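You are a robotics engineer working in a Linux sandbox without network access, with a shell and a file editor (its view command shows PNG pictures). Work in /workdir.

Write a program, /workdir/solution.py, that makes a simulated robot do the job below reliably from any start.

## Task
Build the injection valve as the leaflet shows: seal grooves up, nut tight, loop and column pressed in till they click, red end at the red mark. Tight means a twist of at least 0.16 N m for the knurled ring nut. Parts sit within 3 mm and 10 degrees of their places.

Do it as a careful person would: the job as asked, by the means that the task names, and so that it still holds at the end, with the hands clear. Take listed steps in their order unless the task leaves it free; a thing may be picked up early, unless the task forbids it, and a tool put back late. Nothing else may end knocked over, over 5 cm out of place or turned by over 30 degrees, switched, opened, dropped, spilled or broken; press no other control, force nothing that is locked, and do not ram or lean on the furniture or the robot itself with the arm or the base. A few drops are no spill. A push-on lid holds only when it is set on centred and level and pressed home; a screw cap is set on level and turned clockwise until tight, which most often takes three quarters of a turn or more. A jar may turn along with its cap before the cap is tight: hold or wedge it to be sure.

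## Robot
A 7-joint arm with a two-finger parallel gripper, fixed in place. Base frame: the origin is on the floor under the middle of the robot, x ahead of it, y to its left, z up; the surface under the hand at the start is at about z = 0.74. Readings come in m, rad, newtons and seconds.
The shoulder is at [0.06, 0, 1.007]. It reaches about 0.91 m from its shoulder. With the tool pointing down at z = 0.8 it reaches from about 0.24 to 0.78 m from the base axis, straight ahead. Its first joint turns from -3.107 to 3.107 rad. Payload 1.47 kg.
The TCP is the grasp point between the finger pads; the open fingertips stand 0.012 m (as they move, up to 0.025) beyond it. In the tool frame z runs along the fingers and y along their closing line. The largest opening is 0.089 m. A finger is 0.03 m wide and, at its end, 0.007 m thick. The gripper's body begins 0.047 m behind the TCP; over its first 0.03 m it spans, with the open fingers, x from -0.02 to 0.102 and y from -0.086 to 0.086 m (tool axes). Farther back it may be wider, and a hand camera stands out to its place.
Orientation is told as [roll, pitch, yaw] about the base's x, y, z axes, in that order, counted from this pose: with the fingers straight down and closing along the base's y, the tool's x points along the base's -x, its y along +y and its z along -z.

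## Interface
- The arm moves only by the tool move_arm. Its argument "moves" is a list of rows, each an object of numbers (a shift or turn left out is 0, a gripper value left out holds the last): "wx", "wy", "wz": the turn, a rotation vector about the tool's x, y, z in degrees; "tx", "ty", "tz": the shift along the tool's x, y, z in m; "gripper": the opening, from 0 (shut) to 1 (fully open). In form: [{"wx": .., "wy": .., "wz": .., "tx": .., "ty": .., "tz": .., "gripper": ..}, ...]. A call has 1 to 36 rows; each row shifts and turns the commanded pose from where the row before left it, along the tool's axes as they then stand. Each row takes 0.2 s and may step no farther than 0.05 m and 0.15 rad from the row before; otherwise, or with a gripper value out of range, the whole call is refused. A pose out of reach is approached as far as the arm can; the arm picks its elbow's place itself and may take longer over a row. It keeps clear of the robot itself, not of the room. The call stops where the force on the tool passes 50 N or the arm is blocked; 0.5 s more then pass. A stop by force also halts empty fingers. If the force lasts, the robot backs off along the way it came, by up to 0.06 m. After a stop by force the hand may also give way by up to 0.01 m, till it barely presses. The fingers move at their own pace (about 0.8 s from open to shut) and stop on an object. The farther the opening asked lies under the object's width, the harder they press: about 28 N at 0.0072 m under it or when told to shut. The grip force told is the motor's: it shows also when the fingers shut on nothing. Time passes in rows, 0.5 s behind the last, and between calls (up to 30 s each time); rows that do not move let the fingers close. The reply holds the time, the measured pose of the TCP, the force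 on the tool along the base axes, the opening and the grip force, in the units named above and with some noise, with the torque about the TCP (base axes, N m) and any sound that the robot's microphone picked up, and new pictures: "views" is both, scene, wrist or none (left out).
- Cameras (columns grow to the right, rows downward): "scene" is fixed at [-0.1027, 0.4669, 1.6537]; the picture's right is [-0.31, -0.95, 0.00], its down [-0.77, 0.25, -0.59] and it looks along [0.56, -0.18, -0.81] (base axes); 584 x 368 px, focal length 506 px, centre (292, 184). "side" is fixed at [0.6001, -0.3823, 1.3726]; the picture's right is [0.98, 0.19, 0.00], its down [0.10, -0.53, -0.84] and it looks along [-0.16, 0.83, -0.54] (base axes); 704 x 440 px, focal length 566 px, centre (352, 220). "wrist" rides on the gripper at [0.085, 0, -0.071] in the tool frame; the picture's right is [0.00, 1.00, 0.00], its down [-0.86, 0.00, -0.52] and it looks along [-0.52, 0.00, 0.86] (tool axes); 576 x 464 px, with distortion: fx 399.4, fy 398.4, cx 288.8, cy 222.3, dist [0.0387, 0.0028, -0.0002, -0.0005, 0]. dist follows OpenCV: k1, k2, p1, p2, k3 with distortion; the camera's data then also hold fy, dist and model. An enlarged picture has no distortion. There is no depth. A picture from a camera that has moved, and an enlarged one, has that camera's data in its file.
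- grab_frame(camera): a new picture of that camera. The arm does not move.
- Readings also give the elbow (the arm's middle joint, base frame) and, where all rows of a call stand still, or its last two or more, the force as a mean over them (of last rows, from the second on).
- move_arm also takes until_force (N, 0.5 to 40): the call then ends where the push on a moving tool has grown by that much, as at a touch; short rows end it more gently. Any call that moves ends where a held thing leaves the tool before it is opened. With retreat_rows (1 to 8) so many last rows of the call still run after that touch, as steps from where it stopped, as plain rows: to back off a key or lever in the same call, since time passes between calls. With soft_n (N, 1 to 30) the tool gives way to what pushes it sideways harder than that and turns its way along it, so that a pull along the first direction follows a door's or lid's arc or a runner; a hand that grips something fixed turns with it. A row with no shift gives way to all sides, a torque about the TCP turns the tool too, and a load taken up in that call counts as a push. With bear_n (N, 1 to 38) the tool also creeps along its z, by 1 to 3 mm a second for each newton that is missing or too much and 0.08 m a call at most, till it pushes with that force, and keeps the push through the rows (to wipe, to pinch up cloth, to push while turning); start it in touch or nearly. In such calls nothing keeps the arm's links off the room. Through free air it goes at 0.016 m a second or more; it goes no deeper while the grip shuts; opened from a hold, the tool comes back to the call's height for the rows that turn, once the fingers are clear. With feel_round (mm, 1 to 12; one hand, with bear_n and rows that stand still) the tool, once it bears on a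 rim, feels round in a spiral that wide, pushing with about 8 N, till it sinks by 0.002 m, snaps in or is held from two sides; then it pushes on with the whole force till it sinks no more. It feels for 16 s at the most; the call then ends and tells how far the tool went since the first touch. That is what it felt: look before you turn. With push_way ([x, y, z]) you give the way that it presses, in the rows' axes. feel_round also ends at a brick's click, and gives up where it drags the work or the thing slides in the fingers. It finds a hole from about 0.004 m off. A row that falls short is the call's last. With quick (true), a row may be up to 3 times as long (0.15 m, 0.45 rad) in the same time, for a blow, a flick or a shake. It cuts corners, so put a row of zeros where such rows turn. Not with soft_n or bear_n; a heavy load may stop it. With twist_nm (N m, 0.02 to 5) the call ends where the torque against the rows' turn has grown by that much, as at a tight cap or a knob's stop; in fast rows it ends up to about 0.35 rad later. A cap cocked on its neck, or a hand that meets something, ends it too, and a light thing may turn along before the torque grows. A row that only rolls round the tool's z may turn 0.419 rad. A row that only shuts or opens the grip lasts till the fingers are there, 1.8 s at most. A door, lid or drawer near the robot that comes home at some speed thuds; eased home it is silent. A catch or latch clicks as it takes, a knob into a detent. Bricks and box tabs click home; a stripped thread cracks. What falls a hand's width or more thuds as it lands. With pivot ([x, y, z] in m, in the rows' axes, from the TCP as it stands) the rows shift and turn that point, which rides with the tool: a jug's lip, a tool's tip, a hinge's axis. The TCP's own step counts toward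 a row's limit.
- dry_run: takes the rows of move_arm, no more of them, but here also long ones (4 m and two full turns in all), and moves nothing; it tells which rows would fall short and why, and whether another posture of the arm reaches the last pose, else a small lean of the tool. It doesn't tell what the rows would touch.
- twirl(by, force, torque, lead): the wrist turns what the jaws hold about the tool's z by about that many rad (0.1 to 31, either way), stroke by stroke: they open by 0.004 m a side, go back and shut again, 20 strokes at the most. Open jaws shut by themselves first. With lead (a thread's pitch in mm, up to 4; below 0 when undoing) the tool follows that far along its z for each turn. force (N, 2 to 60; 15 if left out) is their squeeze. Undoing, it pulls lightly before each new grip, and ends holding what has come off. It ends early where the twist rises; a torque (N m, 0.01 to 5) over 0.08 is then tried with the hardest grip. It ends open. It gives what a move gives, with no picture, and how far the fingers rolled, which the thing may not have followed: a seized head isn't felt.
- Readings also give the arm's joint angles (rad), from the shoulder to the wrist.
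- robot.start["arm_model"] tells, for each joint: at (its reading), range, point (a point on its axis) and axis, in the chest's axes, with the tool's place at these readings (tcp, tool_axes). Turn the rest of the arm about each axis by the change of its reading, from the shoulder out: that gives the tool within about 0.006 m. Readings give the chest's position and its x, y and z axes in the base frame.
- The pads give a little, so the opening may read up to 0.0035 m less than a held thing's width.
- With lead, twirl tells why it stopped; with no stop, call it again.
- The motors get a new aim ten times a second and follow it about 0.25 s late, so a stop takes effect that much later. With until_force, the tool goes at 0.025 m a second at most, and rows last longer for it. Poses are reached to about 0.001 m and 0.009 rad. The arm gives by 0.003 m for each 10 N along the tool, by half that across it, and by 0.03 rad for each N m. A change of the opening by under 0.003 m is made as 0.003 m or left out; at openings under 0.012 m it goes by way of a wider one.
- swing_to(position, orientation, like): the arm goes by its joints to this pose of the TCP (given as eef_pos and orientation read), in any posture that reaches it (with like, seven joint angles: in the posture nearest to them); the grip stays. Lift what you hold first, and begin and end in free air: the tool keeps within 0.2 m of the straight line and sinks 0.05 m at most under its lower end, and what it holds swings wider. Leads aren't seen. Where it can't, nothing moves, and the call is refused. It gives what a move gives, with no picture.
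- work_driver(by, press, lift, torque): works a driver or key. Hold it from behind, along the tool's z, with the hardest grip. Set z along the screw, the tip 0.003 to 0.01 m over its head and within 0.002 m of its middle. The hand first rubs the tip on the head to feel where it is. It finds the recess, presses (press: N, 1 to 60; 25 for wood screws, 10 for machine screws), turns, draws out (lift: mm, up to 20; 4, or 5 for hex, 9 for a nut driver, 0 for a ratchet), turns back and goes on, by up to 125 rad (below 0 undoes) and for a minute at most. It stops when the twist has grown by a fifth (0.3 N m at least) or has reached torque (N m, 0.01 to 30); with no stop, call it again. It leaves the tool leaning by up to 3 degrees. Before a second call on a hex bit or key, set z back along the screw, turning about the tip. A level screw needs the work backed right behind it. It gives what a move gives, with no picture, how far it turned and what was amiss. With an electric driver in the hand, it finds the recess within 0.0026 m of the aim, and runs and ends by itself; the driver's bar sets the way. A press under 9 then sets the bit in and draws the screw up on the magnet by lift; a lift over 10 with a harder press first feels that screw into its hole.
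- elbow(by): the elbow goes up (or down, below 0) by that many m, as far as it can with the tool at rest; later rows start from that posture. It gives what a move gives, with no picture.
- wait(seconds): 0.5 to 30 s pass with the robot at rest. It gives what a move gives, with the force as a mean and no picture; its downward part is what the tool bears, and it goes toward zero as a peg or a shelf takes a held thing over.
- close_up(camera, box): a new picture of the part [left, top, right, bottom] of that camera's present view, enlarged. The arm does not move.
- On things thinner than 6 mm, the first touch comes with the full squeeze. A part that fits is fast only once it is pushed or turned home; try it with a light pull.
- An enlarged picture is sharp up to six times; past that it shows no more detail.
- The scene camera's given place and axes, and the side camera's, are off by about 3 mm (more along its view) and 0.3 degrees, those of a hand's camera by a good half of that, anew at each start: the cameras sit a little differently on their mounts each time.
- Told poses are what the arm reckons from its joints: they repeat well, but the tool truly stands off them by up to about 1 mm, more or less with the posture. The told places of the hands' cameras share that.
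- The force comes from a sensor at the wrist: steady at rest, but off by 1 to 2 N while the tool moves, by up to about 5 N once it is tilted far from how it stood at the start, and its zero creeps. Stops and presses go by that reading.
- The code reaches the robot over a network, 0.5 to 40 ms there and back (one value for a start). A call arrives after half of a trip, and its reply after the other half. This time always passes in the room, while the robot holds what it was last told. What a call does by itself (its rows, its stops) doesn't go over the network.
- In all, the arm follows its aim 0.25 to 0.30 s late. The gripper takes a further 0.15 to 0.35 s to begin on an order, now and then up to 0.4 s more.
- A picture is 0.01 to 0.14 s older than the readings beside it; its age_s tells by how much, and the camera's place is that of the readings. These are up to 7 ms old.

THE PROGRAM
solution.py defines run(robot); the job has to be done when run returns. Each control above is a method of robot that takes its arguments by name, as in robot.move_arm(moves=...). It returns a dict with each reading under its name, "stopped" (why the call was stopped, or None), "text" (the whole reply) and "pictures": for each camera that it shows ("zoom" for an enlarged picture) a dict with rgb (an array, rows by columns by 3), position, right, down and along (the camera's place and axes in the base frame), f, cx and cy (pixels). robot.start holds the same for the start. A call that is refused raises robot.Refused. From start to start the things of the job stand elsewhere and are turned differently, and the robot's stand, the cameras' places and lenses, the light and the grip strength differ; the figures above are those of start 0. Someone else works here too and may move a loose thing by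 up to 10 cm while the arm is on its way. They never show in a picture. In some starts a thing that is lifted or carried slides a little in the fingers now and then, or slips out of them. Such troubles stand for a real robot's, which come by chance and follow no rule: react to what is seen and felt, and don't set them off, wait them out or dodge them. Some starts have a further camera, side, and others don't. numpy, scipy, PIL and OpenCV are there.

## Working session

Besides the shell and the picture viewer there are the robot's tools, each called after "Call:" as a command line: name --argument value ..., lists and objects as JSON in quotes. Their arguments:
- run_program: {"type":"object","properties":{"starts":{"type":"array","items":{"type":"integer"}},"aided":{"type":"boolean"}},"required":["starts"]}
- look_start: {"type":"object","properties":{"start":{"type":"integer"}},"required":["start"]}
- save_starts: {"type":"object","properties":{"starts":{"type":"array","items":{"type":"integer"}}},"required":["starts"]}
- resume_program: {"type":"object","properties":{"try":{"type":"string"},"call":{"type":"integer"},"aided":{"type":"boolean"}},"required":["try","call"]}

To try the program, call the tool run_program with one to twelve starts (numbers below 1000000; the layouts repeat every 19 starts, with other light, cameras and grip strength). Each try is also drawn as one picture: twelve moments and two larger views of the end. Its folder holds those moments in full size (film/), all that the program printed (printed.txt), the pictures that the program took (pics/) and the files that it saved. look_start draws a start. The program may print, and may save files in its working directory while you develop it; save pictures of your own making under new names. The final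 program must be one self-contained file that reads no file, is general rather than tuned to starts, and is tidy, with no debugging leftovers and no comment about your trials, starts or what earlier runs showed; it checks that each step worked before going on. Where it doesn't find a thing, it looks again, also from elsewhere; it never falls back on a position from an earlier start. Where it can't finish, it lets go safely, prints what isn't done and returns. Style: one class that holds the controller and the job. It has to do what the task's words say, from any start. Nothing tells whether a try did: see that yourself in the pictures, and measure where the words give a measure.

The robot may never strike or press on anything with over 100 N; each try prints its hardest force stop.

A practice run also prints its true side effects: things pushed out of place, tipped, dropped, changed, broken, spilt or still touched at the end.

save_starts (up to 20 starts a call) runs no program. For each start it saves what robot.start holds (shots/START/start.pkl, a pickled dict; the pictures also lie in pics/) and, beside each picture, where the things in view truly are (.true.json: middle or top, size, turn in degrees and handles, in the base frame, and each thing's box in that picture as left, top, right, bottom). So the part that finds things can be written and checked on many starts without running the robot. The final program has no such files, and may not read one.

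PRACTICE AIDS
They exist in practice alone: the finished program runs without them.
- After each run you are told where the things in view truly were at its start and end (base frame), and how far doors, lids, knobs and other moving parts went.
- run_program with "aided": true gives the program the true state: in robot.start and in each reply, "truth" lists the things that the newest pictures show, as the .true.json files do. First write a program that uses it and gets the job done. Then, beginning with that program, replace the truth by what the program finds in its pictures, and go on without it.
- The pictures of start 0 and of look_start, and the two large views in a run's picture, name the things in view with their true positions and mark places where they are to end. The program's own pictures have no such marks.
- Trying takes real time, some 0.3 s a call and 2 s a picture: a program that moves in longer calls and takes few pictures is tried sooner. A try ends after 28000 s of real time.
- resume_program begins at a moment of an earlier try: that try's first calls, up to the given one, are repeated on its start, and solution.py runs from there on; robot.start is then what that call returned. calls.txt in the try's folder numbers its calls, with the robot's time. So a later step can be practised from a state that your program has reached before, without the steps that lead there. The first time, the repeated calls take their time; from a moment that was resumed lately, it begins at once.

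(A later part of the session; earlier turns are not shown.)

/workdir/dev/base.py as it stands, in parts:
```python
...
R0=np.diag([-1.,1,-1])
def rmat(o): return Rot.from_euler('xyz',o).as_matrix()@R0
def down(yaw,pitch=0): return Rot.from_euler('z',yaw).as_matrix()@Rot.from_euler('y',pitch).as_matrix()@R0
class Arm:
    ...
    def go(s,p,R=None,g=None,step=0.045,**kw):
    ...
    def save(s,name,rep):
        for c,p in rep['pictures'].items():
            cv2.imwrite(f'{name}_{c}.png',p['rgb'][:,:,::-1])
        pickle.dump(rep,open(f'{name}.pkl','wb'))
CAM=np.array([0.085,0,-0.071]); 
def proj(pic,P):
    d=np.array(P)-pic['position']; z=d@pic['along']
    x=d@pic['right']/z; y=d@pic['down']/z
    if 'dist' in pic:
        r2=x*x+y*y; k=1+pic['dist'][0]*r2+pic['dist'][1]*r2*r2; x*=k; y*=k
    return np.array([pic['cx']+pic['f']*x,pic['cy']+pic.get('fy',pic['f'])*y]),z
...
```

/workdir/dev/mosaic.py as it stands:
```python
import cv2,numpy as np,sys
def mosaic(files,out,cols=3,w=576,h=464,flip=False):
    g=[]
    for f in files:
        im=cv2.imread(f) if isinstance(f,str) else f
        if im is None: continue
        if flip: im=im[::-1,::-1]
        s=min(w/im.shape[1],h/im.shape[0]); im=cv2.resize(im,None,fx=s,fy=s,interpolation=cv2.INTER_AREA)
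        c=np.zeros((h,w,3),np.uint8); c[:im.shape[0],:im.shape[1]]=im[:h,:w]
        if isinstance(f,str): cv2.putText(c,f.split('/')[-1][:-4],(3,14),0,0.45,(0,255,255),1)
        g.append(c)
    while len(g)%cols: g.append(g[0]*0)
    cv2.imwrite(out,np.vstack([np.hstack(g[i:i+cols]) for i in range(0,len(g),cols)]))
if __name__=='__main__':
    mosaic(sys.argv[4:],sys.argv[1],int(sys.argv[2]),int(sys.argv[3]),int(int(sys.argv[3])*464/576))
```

View /workdir/m0.png

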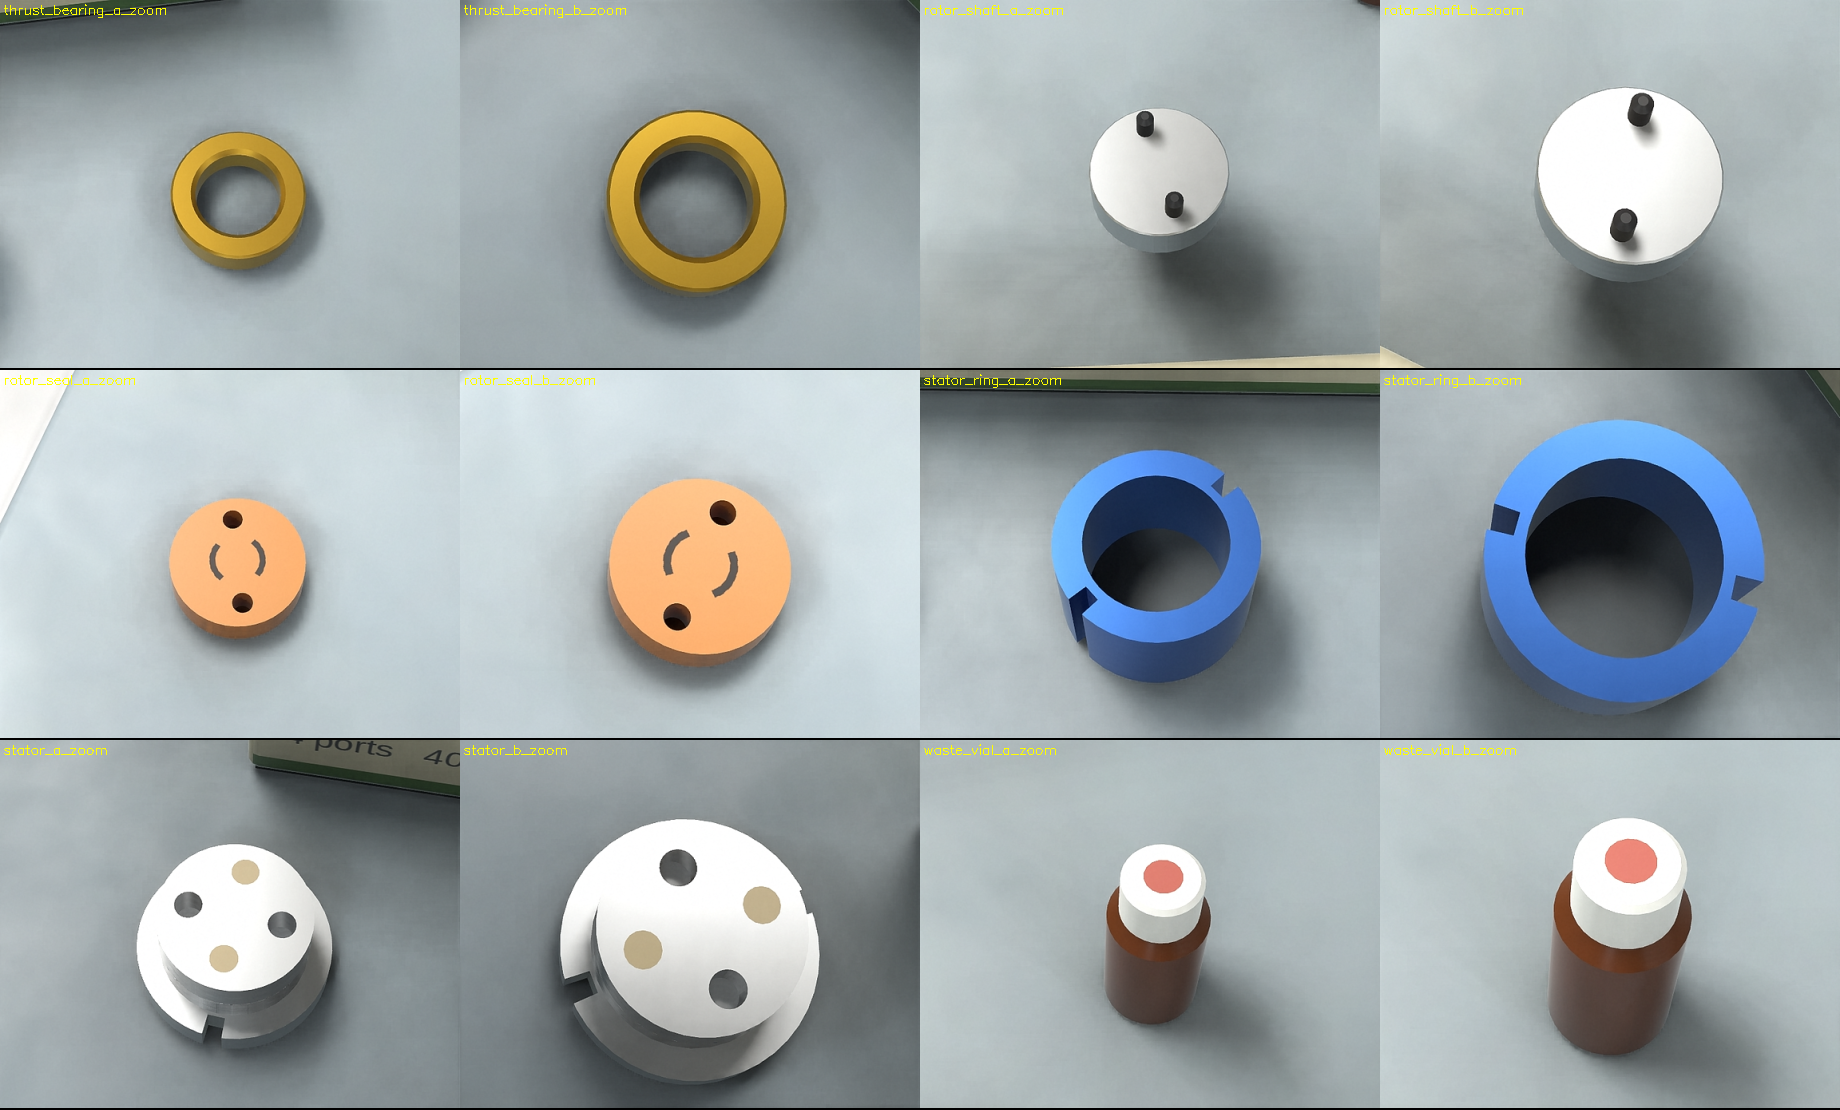

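View /workdir/m1.png

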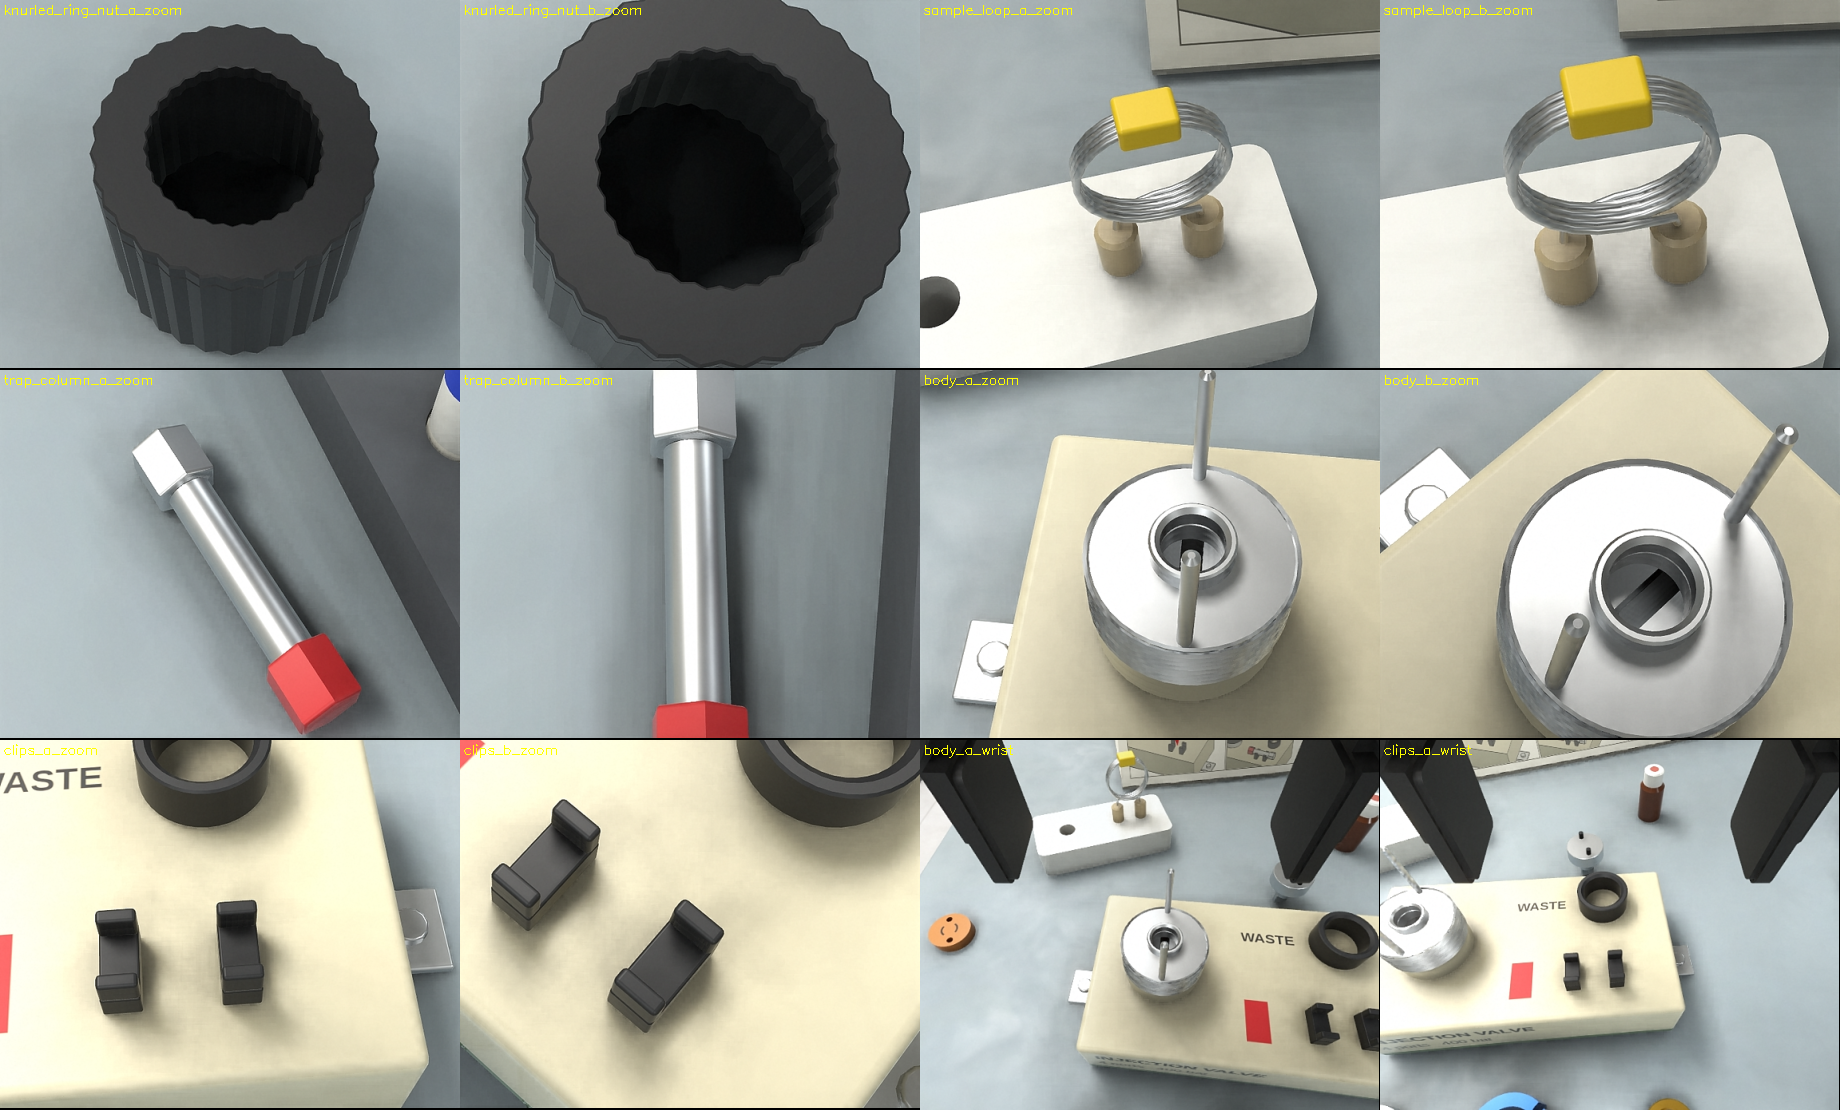

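```bash
cd /workdir; cat > dev/kin.py <<'EOF'
import numpy as np, pickle, json
from scipy.spatial.transform import Rotation as Rot
for s in (0,4,7):
    d=pickle.load(open(f'shots/{s}/start.pkl','rb')); m=d['arm_model']
    q0=np.array(m['at']); P=np.array(m['point']); A=np.array(m['axis']); 
    R=np.eye(3); t=np.zeros(3); out=[]
    for i in range(7):
        out.append((np.round(R@P[i]+t,4),np.round(R@A[i],3)))
        Ri=Rot.from_rotvec(A[i]/np.linalg.norm(A[i])*(-q0[i])).as_matrix()
        t=t+R@(P[i]-Ri@P[i]); R=R@Ri
    for o in out: print(o)
    print(R@m['tcp']+t, np.round(R@np.array(m['tool_axes']).T,3))
for s in range(19):
    t=json.load(open(f'shots/{s}/pics/000_scene.true.json'))['things'][:9]
    print(s,' '.join(f"{x['name'].split()[-1]}:{np.hypot(x['centre'][0]-0.06,x['centre'][1]):.3f}"+('*' if np.hypot(x['centre'][0]-0.06,x['centre'][1])>0.715 else '') for x in t))
EOF
python3 dev/kin.py; python3 -c "import torch" ; python3 -c "import mujoco"; python3 -c "import sklearn"; python3 -c "import matplotlib"; pip list 2>/dev/null
```

```text
(array([0.06, 0.  , 0.  ]), array([0., 0., 1.]))
(array([0.06, 0.  , 0.  ]), array([-0.,  1.,  0.]))
(array([0.06 , 0.   , 0.293]), array([-0., -0.,  1.]))
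(array([ 0.1124, -0.    ,  0.293 ]), array([-0.,  1., -0.]))
(array([ 0.0349, -0.    ,  0.6355]), array([-0.,  0.,  1.]))
(array([ 0.0349, -0.    ,  0.6355]), array([ 0.,  1., -0.]))
(array([-0.0412,  0.    ,  0.7325]), array([-0.,  0.,  1.]))
[-4.12714319e-02  2.18064956e-06  8.82265641e-01] [[-1. -0. -0.]
 [ 0. -1.  0.]
 [-0.  0.  1.]]
(array([0.06, 0.  , 0.  ]), array([0., 0., 1.]))
(array([0.06, 0.  , 0.  ]), array([0., 1., 0.]))
(array([ 0.06 , -0.   ,  0.293]), array([-0.,  0.,  1.]))
(array([ 0.1125, -0.    ,  0.293 ]), array([-0.,  1.,  0.]))
(array([ 0.0351, -0.    ,  0.6355]), array([ 0., -0.,  1.]))
(array([ 0.0351, -0.    ,  0.6355]), array([-0.,  1.,  0.]))
(array([-0.0409, -0.    ,  0.7325]), array([ 0., -0.,  1.]))
[-4.08454060e-02  2.10894202e-05  8.82328693e-01] [[-1.  0.  0.]
 [-0. -1. -0.]
 [ 0. -0.  1.]]
(array([0.06, 0.  , 0.  ]), array([0., 0., 1.]))
(array([0.06, 0.  , 0.  ]), array([0., 1., 0.]))
(array([ 0.06 , -0.   ,  0.293]), array([ 0., -0.,  1.]))
(array([0.1125, 0.    , 0.293 ]), array([ 0.,  1., -0.]))
(array([ 0.0351, -0.    ,  0.6355]), array([0., 0., 1.]))
(array([ 0.0351, -0.    ,  0.6355]), array([ 0.,  1., -0.]))
(array([-0.0409,  0.    ,  0.7324]), array([0., 0., 1.]))
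[-4.07958095e-02  6.14944780e-05  8.82209340e-01] [[-1. -0.  0.]
 [ 0. -1.  0.]
 [ 0.  0.  1.]]
0 bearing:0.467 shaft:0.659 seal:0.653 ring:0.470 stator:0.488 vial:0.731* nut:0.468 loop:0.733* column:0.636
1 bearing:0.551 shaft:0.591 seal:0.627 ring:0.663 stator:0.717* vial:0.637 nut:0.319 loop:0.669 column:0.411
2 bearing:0.662 shaft:0.828* seal:0.627 ring:0.465 stator:0.719* vial:0.664 nut:0.508 loop:0.706 column:0.688
3 bearing:0.598 shaft:0.659 seal:0.481 ring:0.744* stator:0.400 vial:0.503 nut:0.403 loop:0.673 column:0.585
4 bearing:0.795* shaft:0.558 seal:0.614 ring:0.840* stator:0.506 vial:0.524 nut:0.417 loop:0.709 column:0.624
5 bearing:0.565 shaft:0.694 seal:0.395 ring:0.499 stator:0.644 vial:0.710 nut:0.458 loop:0.683 column:0.666
6 bearing:0.646 shaft:0.841* seal:0.511 ring:0.457 stator:0.443 vial:0.682 nut:0.385 loop:0.699 column:0.566
7 bearing:0.423 shaft:0.675 seal:0.432 ring:0.667 stator:0.477 vial:0.770* nut:0.529 loop:0.725* column:0.668
8 bearing:0.630 shaft:0.530 seal:0.629 ring:0.433 stator:0.624 vial:0.397 nut:0.394 loop:0.729* column:0.663
9 bearing:0.356 shaft:0.629 seal:0.565 ring:0.462 stator:0.688 vial:0.614 nut:0.326 loop:0.709 column:0.521
10 bearing:0.546 shaft:0.688 seal:0.426 ring:0.820* stator:0.642 vial:0.646 nut:0.444 loop:0.627 column:0.425
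11 bearing:0.476 shaft:0.733* seal:0.316 ring:0.347 stator:0.490 vial:0.616 nut:0.682 loop:0.410 column:0.619
12 bearing:0.596 shaft:0.689 seal:0.583 ring:0.620 stator:0.679 vial:0.439 nut:0.456 loop:0.707 column:0.601
13 bearing:0.735* shaft:0.717* seal:0.595 ring:0.454 stator:0.510 vial:0.635 nut:0.514 loop:0.677 column:0.602
14 bearing:0.689 shaft:0.450 seal:0.535 ring:0.449 stator:0.725* vial:0.657 nut:0.457 loop:0.805* column:0.593
15 bearing:0.592 shaft:0.368 seal:0.329 ring:0.407 stator:0.582 vial:0.614 nut:0.697 loop:0.448 column:0.669
16 bearing:0.545 shaft:0.615 seal:0.404 ring:0.701 stator:0.678 vial:0.478 nut:0.362 loop:0.603 column:0.445
17 bearing:0.492 shaft:0.673 seal:0.605 ring:0.767* stator:0.400 vial:0.660 nut:0.553 loop:0.689 column:0.606
18 bearing:0.381 shaft:0.369 seal:0.545 ring:0.647 stator:0.601 vial:0.639 nut:0.423 loop:0.666 column:0.520Traceback (most recent call last):
  File "<string>", line 1, in <module>
    import torch
ModuleNotFoundError: No module named 'torch'
Traceback (most recent call last):
  File "<string>", line 1, in <module>
    import sklearn
ModuleNotFoundError: No module named 'sklearn'
Traceback (most recent call last):
  File "<string>", line 1, in <module>
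    import matplotlib
ModuleNotFoundError: No module named 'matplotlib'
```

Call:
save_starts --starts '[19,20,21,22,23,24,25,26,27,28,29,30,31,32,33,34,35,36,37]'

```text
shots/19: start.pkl, pics/000_scene.true.json, pics/000_wrist.true.json, pics/000_side.true.json
shots/20: start.pkl, pics/000_scene.true.json, pics/000_wrist.true.json, pics/000_side.true.json
shots/21: start.pkl, pics/000_scene.true.json, pics/000_wrist.true.json, pics/000_side.true.json
shots/22: start.pkl, pics/000_scene.true.json, pics/000_wrist.true.json, pics/000_side.true.json
shots/23: start.pkl, pics/000_scene.true.json, pics/000_wrist.true.json, pics/000_side.true.json
shots/24: start.pkl, pics/000_scene.true.json, pics/000_wrist.true.json, pics/000_side.true.json
shots/25: start.pkl, pics/000_scene.true.json, pics/000_wrist.true.json, pics/000_side.true.json
shots/26: start.pkl, pics/000_scene.true.json, pics/000_wrist.true.json, pics/000_side.true.json
shots/27: start.pkl, pics/000_scene.true.json, pics/000_wrist.true.json, pics/000_side.true.json
shots/28: start.pkl, pics/000_scene.true.json, pics/000_wrist.true.json, pics/000_side.true.json
shots/29: start.pkl, pics/000_scene.true.json, pics/000_wrist.true.json, pics/000_side.true.json
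shots/30: start.pkl, pics/000_scene.true.json, pics/000_wrist.true.json, pics/000_side.true.json
shots/31: start.pkl, pics/000_scene.true.json, pics/000_wrist.true.json, pics/000_side.true.json
shots/32: start.pkl, pics/000_scene.true.json, pics/000_wrist.true.json, pics/000_side.true.json
shots/33: start.pkl, pics/000_scene.true.json, pics/000_wrist.true.json, pics/000_side.true.json
shots/34: start.pkl, pics/000_scene.true.json, pics/000_wrist.true.json, pics/000_side.true.json
shots/35: start.pkl, pics/000_scene.true.json, pics/000_wrist.true.json, pics/000_side.true.json
shots/36: start.pkl, pics/000_scene.true.json, pics/000_wrist.true.json, pics/000_side.true.json
shots/37: start.pkl, pics/000_scene.true.json, pics/000_wrist.true.json, pics/000_side.true.json
```

```bash
cd /workdir; python3 -c "
import pickle,json,numpy as np
for s in range(19,38):
    d=pickle.load(open(f'shots/{s}/start.pkl','rb')); d0=pickle.load(open(f'shots/{s-19}/start.pkl','rb'))
    t={x['name']:x for x in json.load(open(f'shots/{s}/pics/000_scene.true.json'))['things']}
    t0={x['name']:x for x in json.load(open(f'shots/{s-19}/pics/000_scene.true.json'))['things']}
    print(s,d['eef_pos'],d0['eef_pos'],list(d['pictures']),d['pictures']['scene']['position'],d0['pictures']['scene']['position'],d['pictures']['wrist']['f'],d['pictures']['wrist']['dist'][:2],max(np.abs(np.array(t[k]['centre'])-t0[k]['centre']).max() for k in t if k in t0),max(abs(t[k]['yaw']-t0[k]['yaw']) for k in t if k in t0), [k for k in t if t[k]['tilt']])
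"
```

```text
19 [0.3507, 0.2397, 1.1216] [0.3649, 0.1414, 1.0847] ['scene', 'wrist', 'side'] [-0.3177  0.2438  1.4133] [-0.1027  0.4669  1.6537] 399.4 [0.0387 0.0028] 0.0 0.0 []
20 [0.3478, -0.1035, 1.1312] [0.3871, 0.2297, 1.0976] ['scene', 'wrist', 'side'] [0.1827 0.8552 1.4044] [0.3274 0.7401 1.6487] 399.4 [0.0387 0.0028] 0.0 0.0 []
21 [0.3906, 0.349, 1.0796] [0.0836, 0.358, 1.0495] ['scene', 'wrist', 'side'] [-0.1946  0.6614  1.5521] [-0.2874  0.7711  1.3998] 399.4 [0.0387 0.0028] 0.0 0.0 []
22 [0.4264, -0.1683, 1.0234] [0.477, 0.239, 1.1261] ['scene', 'wrist', 'side'] [0.0915 0.5552 1.5594] [ 0.1216 -0.4274  1.9097] 399.4 [0.0387 0.0028] 0.0 0.0 []
23 [0.4383, 0.0401, 1.0512] [0.4054, 0.3473, 1.0763] ['scene', 'wrist', 'side'] [-0.1177  0.5122  1.6095] [-0.0996  0.4553  1.659 ] 399.4 [0.0387 0.0028] 0.0010000000000000009 0.0 []
24 [0.3776, 0.1031, 1.131] [0.384, -0.0477, 1.1297] ['scene', 'wrist', 'side'] [-0.1144  0.5393  1.6038] [-0.0734  0.4909  1.6489] 399.4 [0.0387 0.0028] 0.0 0.0 []
25 [0.4033, 0.35, 1.0379] [0.1373, 0.3738, 1.1247] ['scene', 'wrist', 'side'] [-0.4326  0.9645  1.6748] [ 0.5913 -0.5063  1.7217] 399.4 [0.0387 0.0028] 0.0 0.0 []
26 [0.3762, 0.1085, 1.1233] [0.0481, 0.4969, 1.0224] ['scene', 'wrist', 'side'] [-0.4671  0.9364  1.6818] [ 0.5943 -0.4172  1.8001] 399.4 [0.0387 0.0028] 0.0 0.0 []
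27 [0.3698, -0.0368, 1.1293] [0.4267, 0.3207, 1.0298] ['scene', 'wrist', 'side'] [ 0.4075 -0.5617  1.4466] [ 0.3185 -0.7652  1.7342] 399.4 [0.0387 0.0028] 0.0 0.0 []
28 [0.4418, -0.1375, 1.088] [0.3598, -0.0256, 1.0865] ['scene', 'wrist', 'side'] [0.1256 0.6955 1.5008] [-0.0618  0.6838  1.3735] 399.4 [0.0387 0.0028] 0.0 0.0 []
29 [0.3223, 0.1583, 1.1098] [0.4143, -0.2699, 1.0945] ['scene', 'wrist', 'side'] [0.0954 0.7541 1.4158] [0.4028 0.7479 1.5555] 399.4 [0.0387 0.0028] 0.0 0.0 []
30 [0.391, -0.0266, 1.0678] [0.4528, -0.0116, 1.0644] ['scene', 'wrist', 'side'] [ 1.1303 -0.1682  1.5047] [ 1.0924 -0.4628  1.8478] 399.4 [0.0387 0.0028] 0.0 0.0 []
31 [0.1733, 0.3706, 1.0395] [0.2798, 0.3773, 1.0676] ['scene', 'wrist', 'side'] [0.5482 0.9013 1.5448] [ 0.2169 -0.2878  1.5771] 399.4 [0.0387 0.0028] 0.0 0.0 []
32 [0.4592, 0.2727, 1.0318] [0.2583, 0.4073, 1.0537] ['scene', 'wrist', 'side'] [-0.3216  1.0398  1.6306] [ 0.2633 -0.287   1.8963] 399.4 [0.0387 0.0028] 0.0010000000000000009 1.0 []
33 [0.0212, 0.4259, 1.058] [0.2003, 0.4106, 1.0881] ['scene', 'wrist', 'side'] [-0.1761  0.7638  1.543 ] [ 0.7727 -0.1117  1.4825] 399.4 [0.0387 0.0028] 0.0 0.0 []
34 [0.2913, 0.4395, 1.1184] [0.2675, 0.2773, 1.0523] ['scene', 'wrist', 'side'] [ 1.0577 -0.0156  1.6851] [1.2787 0.0823 1.4637] 399.4 [0.0387 0.0028] 0.0 0.0 []
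35 [0.4461, 0.1666, 1.0646] [0.4106, 0.0005, 1.1131] ['scene', 'wrist', 'side'] [0.0717 0.6341 1.4633] [0.1898 0.6121 1.5559] 399.4 [0.0387 0.0028] 0.0 0.0 []
36 [0.3503, 0.0936, 1.0984] [0.1493, 0.3277, 1.0535] ['scene', 'wrist', 'side'] [-0.1603  0.6496  1.5841] [-0.2486  0.6583  1.4992] 399.4 [0.0387 0.0028] 0.0 0.0 []
37 [0.3487, 0.4045, 1.1029] [0.4554, -0.0836, 1.0286] ['scene', 'wrist', 'side'] [ 0.3002 -0.425   1.4915] [0.2681 0.8033 1.4902] 399.4 [0.0387 0.0028] 0.0 0.0 []
```

```bash
cd /workdir; cat >> dev/base.py <<'EOF'
def rodr(a,q):
    K=np.array([[0,-a[2],a[1]],[a[2],0,-a[0]],[-a[1],a[0],0]]); return np.eye(3)+np.sin(q)*K+(1-np.cos(q))*K@K
class Kin:
    def __init__(s,start):
        m=start['arm_model']; s.q0=np.array(m['at']); c=np.array(start['chest position'])
        s.P=np.array(m['point'])+c; s.A=np.array(m['axis']); s.A/=np.linalg.norm(s.A,axis=1)[:,None]
        s.tcp=np.array(m['tcp'])+c; s.Rt=np.array(m['tool_axes']).T; s.rng=np.array(m['range'])
    def fk(s,q):
        R=np.eye(3);t=np.zeros(3);P=[];A=[]
        for i in range(7):
            P.append(R@s.P[i]+t);A.append(R@s.A[i]);Ri=rodr(s.A[i],q[i]-s.q0[i]);t=t+R@(s.P[i]-Ri@s.P[i]);R=R@Ri
        p=R@s.tcp+t;P=np.array(P);A=np.array(A)
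        return p,R@s.Rt,np.vstack([np.cross(A,p-P).T,A.T])
    def ik(s,p,R):
        az=np.arctan2(p[1],p[0]-s.P[0,0]); q=np.array([az,0.4,0,1.4,0,1.34,0.])
        _,Rq,_=s.fk(q); x=Rq.T@R[:,0]; q[6]=np.arctan2(x[1],x[0])
        for it in range(80):
            pq,Rq,J=s.fk(q); e=np.r_[p-pq,0.3*Rot.from_matrix(R@Rq.T).as_rotvec()]; J=J*np.array([1,1,1,.3,.3,.3])[:,None]; J[:,2]=0
            if np.linalg.norm(e)<1e-4: 
                q[6]=(q[6]+np.pi)%(2*np.pi)-np.pi
                return q if np.all(q>s.rng[:,0]+0.03) and np.all(q<s.rng[:,1]-0.03) else None
            dq=J.T@np.linalg.solve(J@J.T+1e-4*np.eye(6),e); q=q+dq*min(1,0.4/np.abs(dq).max()); q[3]=max(q[3],0.45)
        return None
def swing(a,k,p,R):
    q=k.ik(np.array(p),R)
    if q is None: print('no ik',p); return False
    try: a.last=a.r.swing_to(position=[float(x) for x in p],orientation=[float(x) for x in Rot.from_matrix(R@R0.T).as_euler('xyz')],like=[float(x) for x in q])
    except a.r.Refused as e: print('refused',e); return False
    a.p=np.array(p,float);a.R=R
    print('swing',np.round(p,4),a.last['t'],np.round((np.array(a.last['eef_pos'])-p)*1000,1),np.round(Rot.from_matrix(rmat(a.last['orientation'])@R.T).as_rotvec(),3),np.round(q,2),a.last['joint angles'],a.last['stopped'])
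    return True
def view(P,dist,az,elev):
    # camera at azimuth az from P, looking down by elev
    R=down(az+np.pi,elev-np.radians(59)); c=np.array(P)+dist*np.array([np.cos(az)*np.cos(elev),np.sin(az)*np.cos(elev),np.sin(elev)])
    return c-R@CAM,R
EOF
cat dev/base.py > solution.py; cat >> solution.py <<'EOF'
def run(robot):
    a=Arm(robot); k=Kin(robot.start)
    swing(a,k,[0.4,0.2,1.0],down(np.pi+0.4))
    print(a.last['text'])
    for i in range(3):
        r=robot.wait(seconds=0.5); print(r['eef_pos'],r['orientation'],r['joint angles'])
    for tgt in ([0.45,0.25,0.95],[0.5,0.1,0.9],[0.35,0.35,0.93]):
        R=down(np.pi+np.random.rand()); a.go(tgt,R)
        for i in range(3):
            r=robot.wait(seconds=0.5); print('wait',r['eef_pos'],r['orientation'],r['joint angles'])
        for i in range(2):
            r=robot.move_arm(moves=[{'tx':0}]); print('zero',r['eef_pos'],r['orientation'],r['joint angles'])
        for i in range(5):
            e=np.array(tgt)-r['eef_pos']; er=R@rmat(r['orientation']).T
            r=a.go(a.p+e,er@a.R); print('   err',np.round((np.array(r['eef_pos'])-tgt)*1000,1),np.round(Rot.from_matrix(rmat(r['orientation'])@R.T).as_rotvec(),4))
        for i in range(6):
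            r=a.go(a.p+[0,0,-0.005]); print('   err',np.round((np.array(r['eef_pos'])-tgt)*1000,1),np.round(Rot.from_matrix(rmat(r['orientation'])@R.T).as_rotvec(),4))
        for i in range(6):
            r=a.go(a.p+[0.0003,0,0]); print('   err',np.round((np.array(r['eef_pos'])-tgt)*1000,1),np.round(Rot.from_matrix(rmat(r['orientation'])@R.T).as_rotvec(),4))
    for g in (1,0.7,0.5,0.33,0.15,0):
        r=robot.move_arm(moves=[{'gripper':g}],views='wrist'); a.save(f'g{g}',r); print(g,r['t'],r['width'],r['finger_force'])
        r=robot.close_up(camera='wrist',box=[0,232,576,464]); a.save(f'gz{g}',r)
        r=robot.grab_frame(camera='side'); pic=r['pictures']['side']; uv,z=proj(pic,a.p+[0,0,0.03]); print(r.keys())
        r=robot.close_up(camera='side',box=[int(uv[0]-80),int(uv[1]-60),int(uv[0]+80),int(uv[1]+40)]); a.save(f'gs{g}',r)
EOF
```

```text
(no output)
```

Call:
run_program --starts '[0]' --aided true

```text
start 0: the program ran to its end; ended at 75 s after 97 calls; force stops 0; side effects: none; picture: runs/007_start0/film.png
truly, at the start (base frame, m): thrust bearing middle [0.411, 0.308, 0.744], turned 45.0 degrees; rotor shaft middle [0.521, 0.471, 0.759], turned -120.0 degrees; rotor seal middle [0.303, 0.606, 0.744], turned 69.0 degrees; stator ring middle [0.353, 0.367, 0.753], turned 87.0 degrees; stator middle [0.299, 0.425, 0.751], turned -48.0 degrees; waste vial middle [0.616, 0.475, 0.764], turned -150.0 degrees; knurled ring nut middle [0.501, 0.158, 0.765], turned -86.0 degrees; sample loop middle [0.472, 0.606, 0.788], turned -22.0 degrees; trap column middle [0.638, 0.266, 0.747], turned 54.0 degrees; yellow stopcock middle [0.644, 0.197, 0.775], turned -45.0 degrees; blue stopcock middle [0.675, 0.166, 0.775], turned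 -45.0 degrees; blue sorbent cartridge middle [0.678, 0.231, 0.777], turned -45.0 degrees
truly, at the end (base frame, m): thrust bearing middle [0.411, 0.308, 0.744], turned 45.0 degrees; rotor shaft middle [0.521, 0.471, 0.759], turned -120.0 degrees; rotor seal middle [0.303, 0.606, 0.744], turned 69.0 degrees; stator ring middle [0.353, 0.367, 0.753], turned 87.0 degrees; stator middle [0.299, 0.425, 0.751], turned -48.0 degrees; waste vial middle [0.616, 0.475, 0.764], turned -150.0 degrees; knurled ring nut middle [0.501, 0.158, 0.765], turned -86.0 degrees; sample loop middle [0.472, 0.606, 0.788], turned -22.0 degrees; trap column middle [0.638, 0.266, 0.747], turned 54.0 degrees; valve parts stand middle [0.448, 0.616, 0.752], turned -22.0 degrees; yellow stopcock middle [0.644, 0.197, 0.775], turned -45.0 degrees; blue sorbent cartridge middle [0.678, 0.231, 0.777], turned -45.0 degrees; blue fraction tube middle [0.709, 0.262, 0.789], turned -45.0 degrees; blue stopcock middle [0.675, 0.166, 0.775], turned -45.0 degrees; yellow sorbent cartridge middle [0.709, 0.2, 0.777], turned -45.0 degrees; red fraction tube middle [0.74, 0.231, 0.789], turned -45.0 degrees
0.0005]
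go [0.35   0.3496 0.9304] [0.3497, 0.3502, 0.9302] [-0.006, -0.003, -2.672] None [0.0, -0.4, -0.4] 0.0889
   err [-0.3  0.2  0.2] [0.004  0.0054 0.0015]
go [0.35   0.3496 0.9254] [0.3499, 0.3505, 0.9258] [-0.006, -0.003, -2.672] None [0.2, -0.4, -0.2] 0.0889
   err [-0.1  0.5 -4.2] [0.004  0.0054 0.0015]
go [0.35   0.3496 0.9204] [0.3499, 0.3505, 0.9204] [-0.006, -0.003, -2.672] None [0.2, -0.1, 0.0] 0.0889
   err [-0.1  0.5 -9.6] [0.004  0.0054 0.0015]
go [0.35   0.3496 0.9154] [0.3499, 0.3505, 0.9154] [-0.006, -0.003, -2.672] None [0.0, -0.5, -0.1] 0.0889
   err [ -0.1   0.5 -14.6] [0.004  0.0054 0.0015]
go [0.35   0.3496 0.9104] [0.3499, 0.3507, 0.9111] [-0.006, -0.003, -2.672] None [0.2, 0.1, 0.0] 0.0889
   err [ -0.1   0.7 -18.9] [0.004  0.0054 0.0015]
go [0.35   0.3496 0.9054] [0.3499, 0.3506, 0.9058] [-0.006, -0.003, -2.672] None [0.3, 0.0, -0.2] 0.0889
   err [ -0.1   0.6 -24.2] [0.004  0.0054 0.0015]
go [0.35   0.3496 0.9004] [0.3501, 0.3506, 0.9004] [-0.006, -0.003, -2.672] None [0.4, -0.4, -0.3] 0.0889
   err [  0.1   0.6 -29.6] [0.004  0.0054 0.0015]
go [0.3503 0.3496 0.9004] [0.3501, 0.3505, 0.9011] [-0.006, -0.003, -2.672] None [0.4, -0.4, -0.2] 0.0889
   err [  0.1   0.5 -28.9] [0.004  0.0054 0.0015]
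go [0.3506 0.3496 0.9004] [0.3501, 0.3505, 0.9011] [-0.006, -0.003, -2.672] None [0.3, -0.5, -0.3] 0.0889
   err [  0.1   0.5 -28.9] [0.004  0.0054 0.0015]
go [0.3509 0.3496 0.9004] [0.351, 0.3502, 0.9008] [-0.006, -0.003, -2.673] None [0.4, -0.2, -0.2] 0.0889
   err [  1.    0.2 -29.2] [0.004  0.0054 0.0005]
go [0.3512 0.3496 0.9004] [0.3509, 0.3503, 0.9007] [-0.006, -0.003, -2.672] None [0.5, -0.3, 0.0] 0.0889
   err [  0.9   0.3 -29.3] [0.004  0.0054 0.0015]
go [0.3515 0.3496 0.9004] [0.3509, 0.3503, 0.9008] [-0.006, -0.003, -2.672] None [0.6, 0.0, -0.4] 0.0889
   err [  0.9   0.3 -29.2] [0.004  0.0054 0.0015]
go [0.3518 0.3496 0.9004] [0.3523, 0.3508, 0.9009] [-0.006, -0.003, -2.672] None [0.4, -0.4, 0.0] 0.0889
   err [  2.3   0.8 -29.1] [0.004  0.0054 0.0015]
1 67.7 0.0889 0.2
dict_keys(['stopped', 'text', 'taken', 'truth', 'pictures'])
0.7 69.6 0.062 0.0
dict_keys(['stopped', 'text', 'taken', 'truth', 'pictures'])
0.5 71.0 0.0449 0.0
dict_keys(['stopped', 'text', 'taken', 'truth', 'pictures'])
0.33 72.5 0.0289 0.0
dict_keys(['stopped', 'text', 'taken', 'truth', 'pictures'])
0.15 73.8 0.0129 0.0
dict_keys(['stopped', 'text', 'taken', 'truth', 'pictures'])
0 75.1 0.0 22.5
dict_keys(['stopped', 'text', 'taken', 'truth', 'pictures'])
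```

```bash
cd /workdir; grep -v '^go' runs/007_start0/printed.txt | head -90; python3 dev/mosaic.py m.png 4 460 runs/007_start0/g{1,0.5,0.33,0}_wrist.png runs/007_start0/gs{1,0.5,0.33,0}_zoom.png
```

```text
swing [0.4 0.2 1. ] 3.6 [-0.1  0.3 -0.4] [-0.003  0.003  0.004] [ 0.53 -0.27  0.    2.23  0.    1.19  0.13] [0.574, -0.267, -0.037, 2.224, -0.012, 1.19, 0.141] None
t: 3.6
eef_pos: [0.3999, 0.2003, 0.9996]
orientation: [0.002, -0.004, -2.738]
ft_force: [0.1, -0.5, 0.0]
torque: [0.08, 0.02, 0.0]
width: 0.0889
finger_force: 0.0
joint angles: [0.574, -0.267, -0.037, 2.224, -0.012, 1.19, 0.141]
elbow: [0.038, -0.016, 1.303]
chest position: [-0.0, -0.0001, 1.0068]
chest axes: [[1.0, 0.0, 0.0], [0.0, 1.0, 0.0], [0.0, 0.0, 1.0]]
[0.3999, 0.2003, 0.9998] [0.002, -0.004, -2.738] [0.574, -0.269, -0.037, 2.224, -0.012, 1.19, 0.14]
[0.3999, 0.2002, 0.9998] [0.002, -0.004, -2.738] [0.574, -0.269, -0.037, 2.224, -0.012, 1.19, 0.14]
[0.3999, 0.2003, 0.9998] [0.002, -0.004, -2.738] [0.574, -0.269, -0.037, 2.224, -0.012, 1.19, 0.14]
wait [0.4499, 0.2498, 0.9498] [0.0, 0.0, -2.195] [0.618, -0.003, -0.049, 2.096, 0.0, 1.049, -0.377]
wait [0.4499, 0.2498, 0.9498] [0.0, 0.0, -2.195] [0.618, -0.003, -0.049, 2.096, 0.0, 1.049, -0.377]
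wait [0.4499, 0.2498, 0.9498] [0.0, 0.0, -2.195] [0.618, -0.003, -0.049, 2.096, 0.0, 1.049, -0.377]
zero [0.4499, 0.2498, 0.9498] [0.0, 0.0, -2.195] [0.618, -0.003, -0.049, 2.096, 0.0, 1.049, -0.377]
zero [0.4499, 0.2498, 0.9498] [0.0, 0.0, -2.195] [0.618, -0.003, -0.049, 2.096, 0.0, 1.049, -0.377]
   err [-0.1 -0.2 -0.2] [0.     0.     0.0003]
   err [-0.1 -0.2 -0.2] [0.     0.     0.0003]
   err [0.4 0.9 1.1] [0.     0.     0.0003]
   err [-0.2 -0.5 -0.2] [0.     0.     0.0003]
   err [-0.2 -0.4 -0.2] [0.     0.     0.0003]
   err [ 0.4 -0.2 -4.9] [0.     0.     0.0003]
   err [  0.3  -0.2 -10.5] [0.     0.     0.0003]
   err [  0.1  -0.2 -15.1] [0.     0.     0.0003]
   err [  0.3  -0.1 -20.5] [0.     0.     0.0003]
   err [  0.5   0.  -25. ] [0.     0.     0.0003]
   err [  0.4  -0.2 -30.3] [0.     0.     0.0003]
   err [  0.4  -0.2 -30. ] [0.     0.     0.0003]
   err [  0.4  -0.2 -30. ] [0.     0.     0.0003]
   err [  0.4  -0.2 -30. ] [0.     0.     0.0003]
   err [  1.5   0.2 -30. ] [0.     0.     0.0003]
   err [  1.5   0.2 -30. ] [0.     0.     0.0003]
   err [  1.5   0.2 -30. ] [0.     0.     0.0003]
wait [0.4998, 0.0999, 0.9001] [-0.002, -0.002, -2.637] [0.426, 0.021, -0.204, 2.218, 0.007, 0.902, -0.288]
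wait [0.4998, 0.0999, 0.9002] [-0.002, -0.002, -2.637] [0.426, 0.021, -0.204, 2.218, 0.007, 0.902, -0.288]
wait [0.4998, 0.0999, 0.9002] [-0.002, -0.002, -2.637] [0.426, 0.021, -0.204, 2.218, 0.007, 0.902, -0.288]
zero [0.4998, 0.0999, 0.9002] [-0.002, -0.002, -2.637] [0.426, 0.021, -0.204, 2.218, 0.007, 0.902, -0.288]
zero [0.4998, 0.0999, 0.9002] [-0.002, -0.002, -2.637] [0.426, 0.021, -0.204, 2.218, 0.007, 0.902, -0.288]
   err [-0.2 -0.1  0.2] [ 0.0008  0.0027 -0.0018]
   err [-0.3  0.1  0.3] [-0.002  -0.0068 -0.0018]
   err [0.8 0.1 0. ] [0.0009 0.0005 0.0072]
   err [-0.3  0.4 -0.2] [ 0.0017  0.001  -0.0018]
   err [-0.2  0.3 -0.2] [ 0.0017  0.001  -0.0018]
   err [-0.2 -0.8 -5.6] [ 0.0008  0.0027 -0.0018]
   err [  0.4  -0.5 -10.6] [ 0.0017  0.001  -0.0018]
   err [  0.3  -0.7 -15. ] [ 0.0008  0.0027 -0.0018]
   err [  0.4  -0.5 -20.5] [ 0.0008  0.0027 -0.0018]
   err [ -0.8  -0.1 -25.6] [ 0.0008  0.0027 -0.0018]
   err [ -0.1  -0.3 -30.4] [ 0.0017  0.001  -0.0018]
   err [  0.1  -0.5 -30.3] [ 0.0017  0.001  -0.0018]
   err [  0.1  -0.5 -30.3] [ 0.0017  0.001  -0.0018]
   err [  0.8  -0.8 -30.4] [ 0.0017  0.001  -0.0018]
   err [  1.3  -0.1 -30.3] [0.0017 0.001  0.0002]
   err [  1.3  -0.4 -30.3] [ 0.0017  0.001  -0.0018]
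   err [  1.3  -0.4 -30.2] [ 0.0017  0.001  -0.0018]
wait [0.3509, 0.3503, 0.9306] [0.002, 0.003, -2.672] [0.723, -0.01, 0.155, 2.162, 0.0, 0.986, 0.41]
wait [0.3509, 0.3503, 0.9306] [0.002, 0.003, -2.672] [0.723, -0.01, 0.155, 2.162, 0.0, 0.986, 0.41]
wait [0.3509, 0.3503, 0.9306] [0.002, 0.003, -2.672] [0.723, -0.01, 0.155, 2.162, 0.0, 0.986, 0.41]
zero [0.3498, 0.3503, 0.9306] [0.0, 0.003, -2.672] [0.723, -0.01, 0.157, 2.162, 0.0, 0.986, 0.412]
zero [0.3499, 0.3502, 0.9306] [0.002, 0.003, -2.672] [0.723, -0.01, 0.157, 2.162, 0.0, 0.986, 0.412]
   err [ 0.1  0.2 -0.5] [ 0.0027  0.0058 -0.0005]
   err [-0.2  0.5  0.6] [ 0.0014 -0.0027  0.0015]
   err [ 0.3 -1.  -0.5] [ 0.0014 -0.0027 -0.0005]
   err [-0.1  0.5 -0.6] [-0.0076 -0.0005 -0.0005]
   err [-0.3  0.2  0.2] [0.004  0.0054 0.0015]
   err [-0.1  0.5 -4.2] [0.004  0.0054 0.0015]
   err [-0.1  0.5 -9.6] [0.004  0.0054 0.0015]
   err [ -0.1   0.5 -14.6] [0.004  0.0054 0.0015]
   err [ -0.1   0.7 -18.9] [0.004  0.0054 0.0015]
   err [ -0.1   0.6 -24.2] [0.004  0.0054 0.0015]
   err [  0.1   0.6 -29.6] [0.004  0.0054 0.0015]
   err [  0.1   0.5 -28.9] [0.004  0.0054 0.0015]
   err [  0.1   0.5 -28.9] [0.004  0.0054 0.0015]
   err [  1.    0.2 -29.2] [0.004  0.0054 0.0005]
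   err [  0.9   0.3 -29.3] [0.004  0.0054 0.0015]
   err [  0.9   0.3 -29.2] [0.004  0.0054 0.0015]
   err [  2.3   0.8 -29.1] [0.004  0.0054 0.0015]
1 67.7 0.0889 0.2
dict_keys(['stopped', 'text', 'taken', 'truth', 'pictures'])
0.7 69.6 0.062 0.0
dict_keys(['stopped', 'text', 'taken', 'truth', 'pictures'])
0.5 71.0 0.0449 0.0
dict_keys(['stopped', 'text', 'taken', 'truth', 'pictures'])
0.33 72.5 0.0289 0.0
dict_keys(['stopped', 'text', 'taken', 'truth', 'pictures'])
0.15 73.8 0.0129 0.0
```

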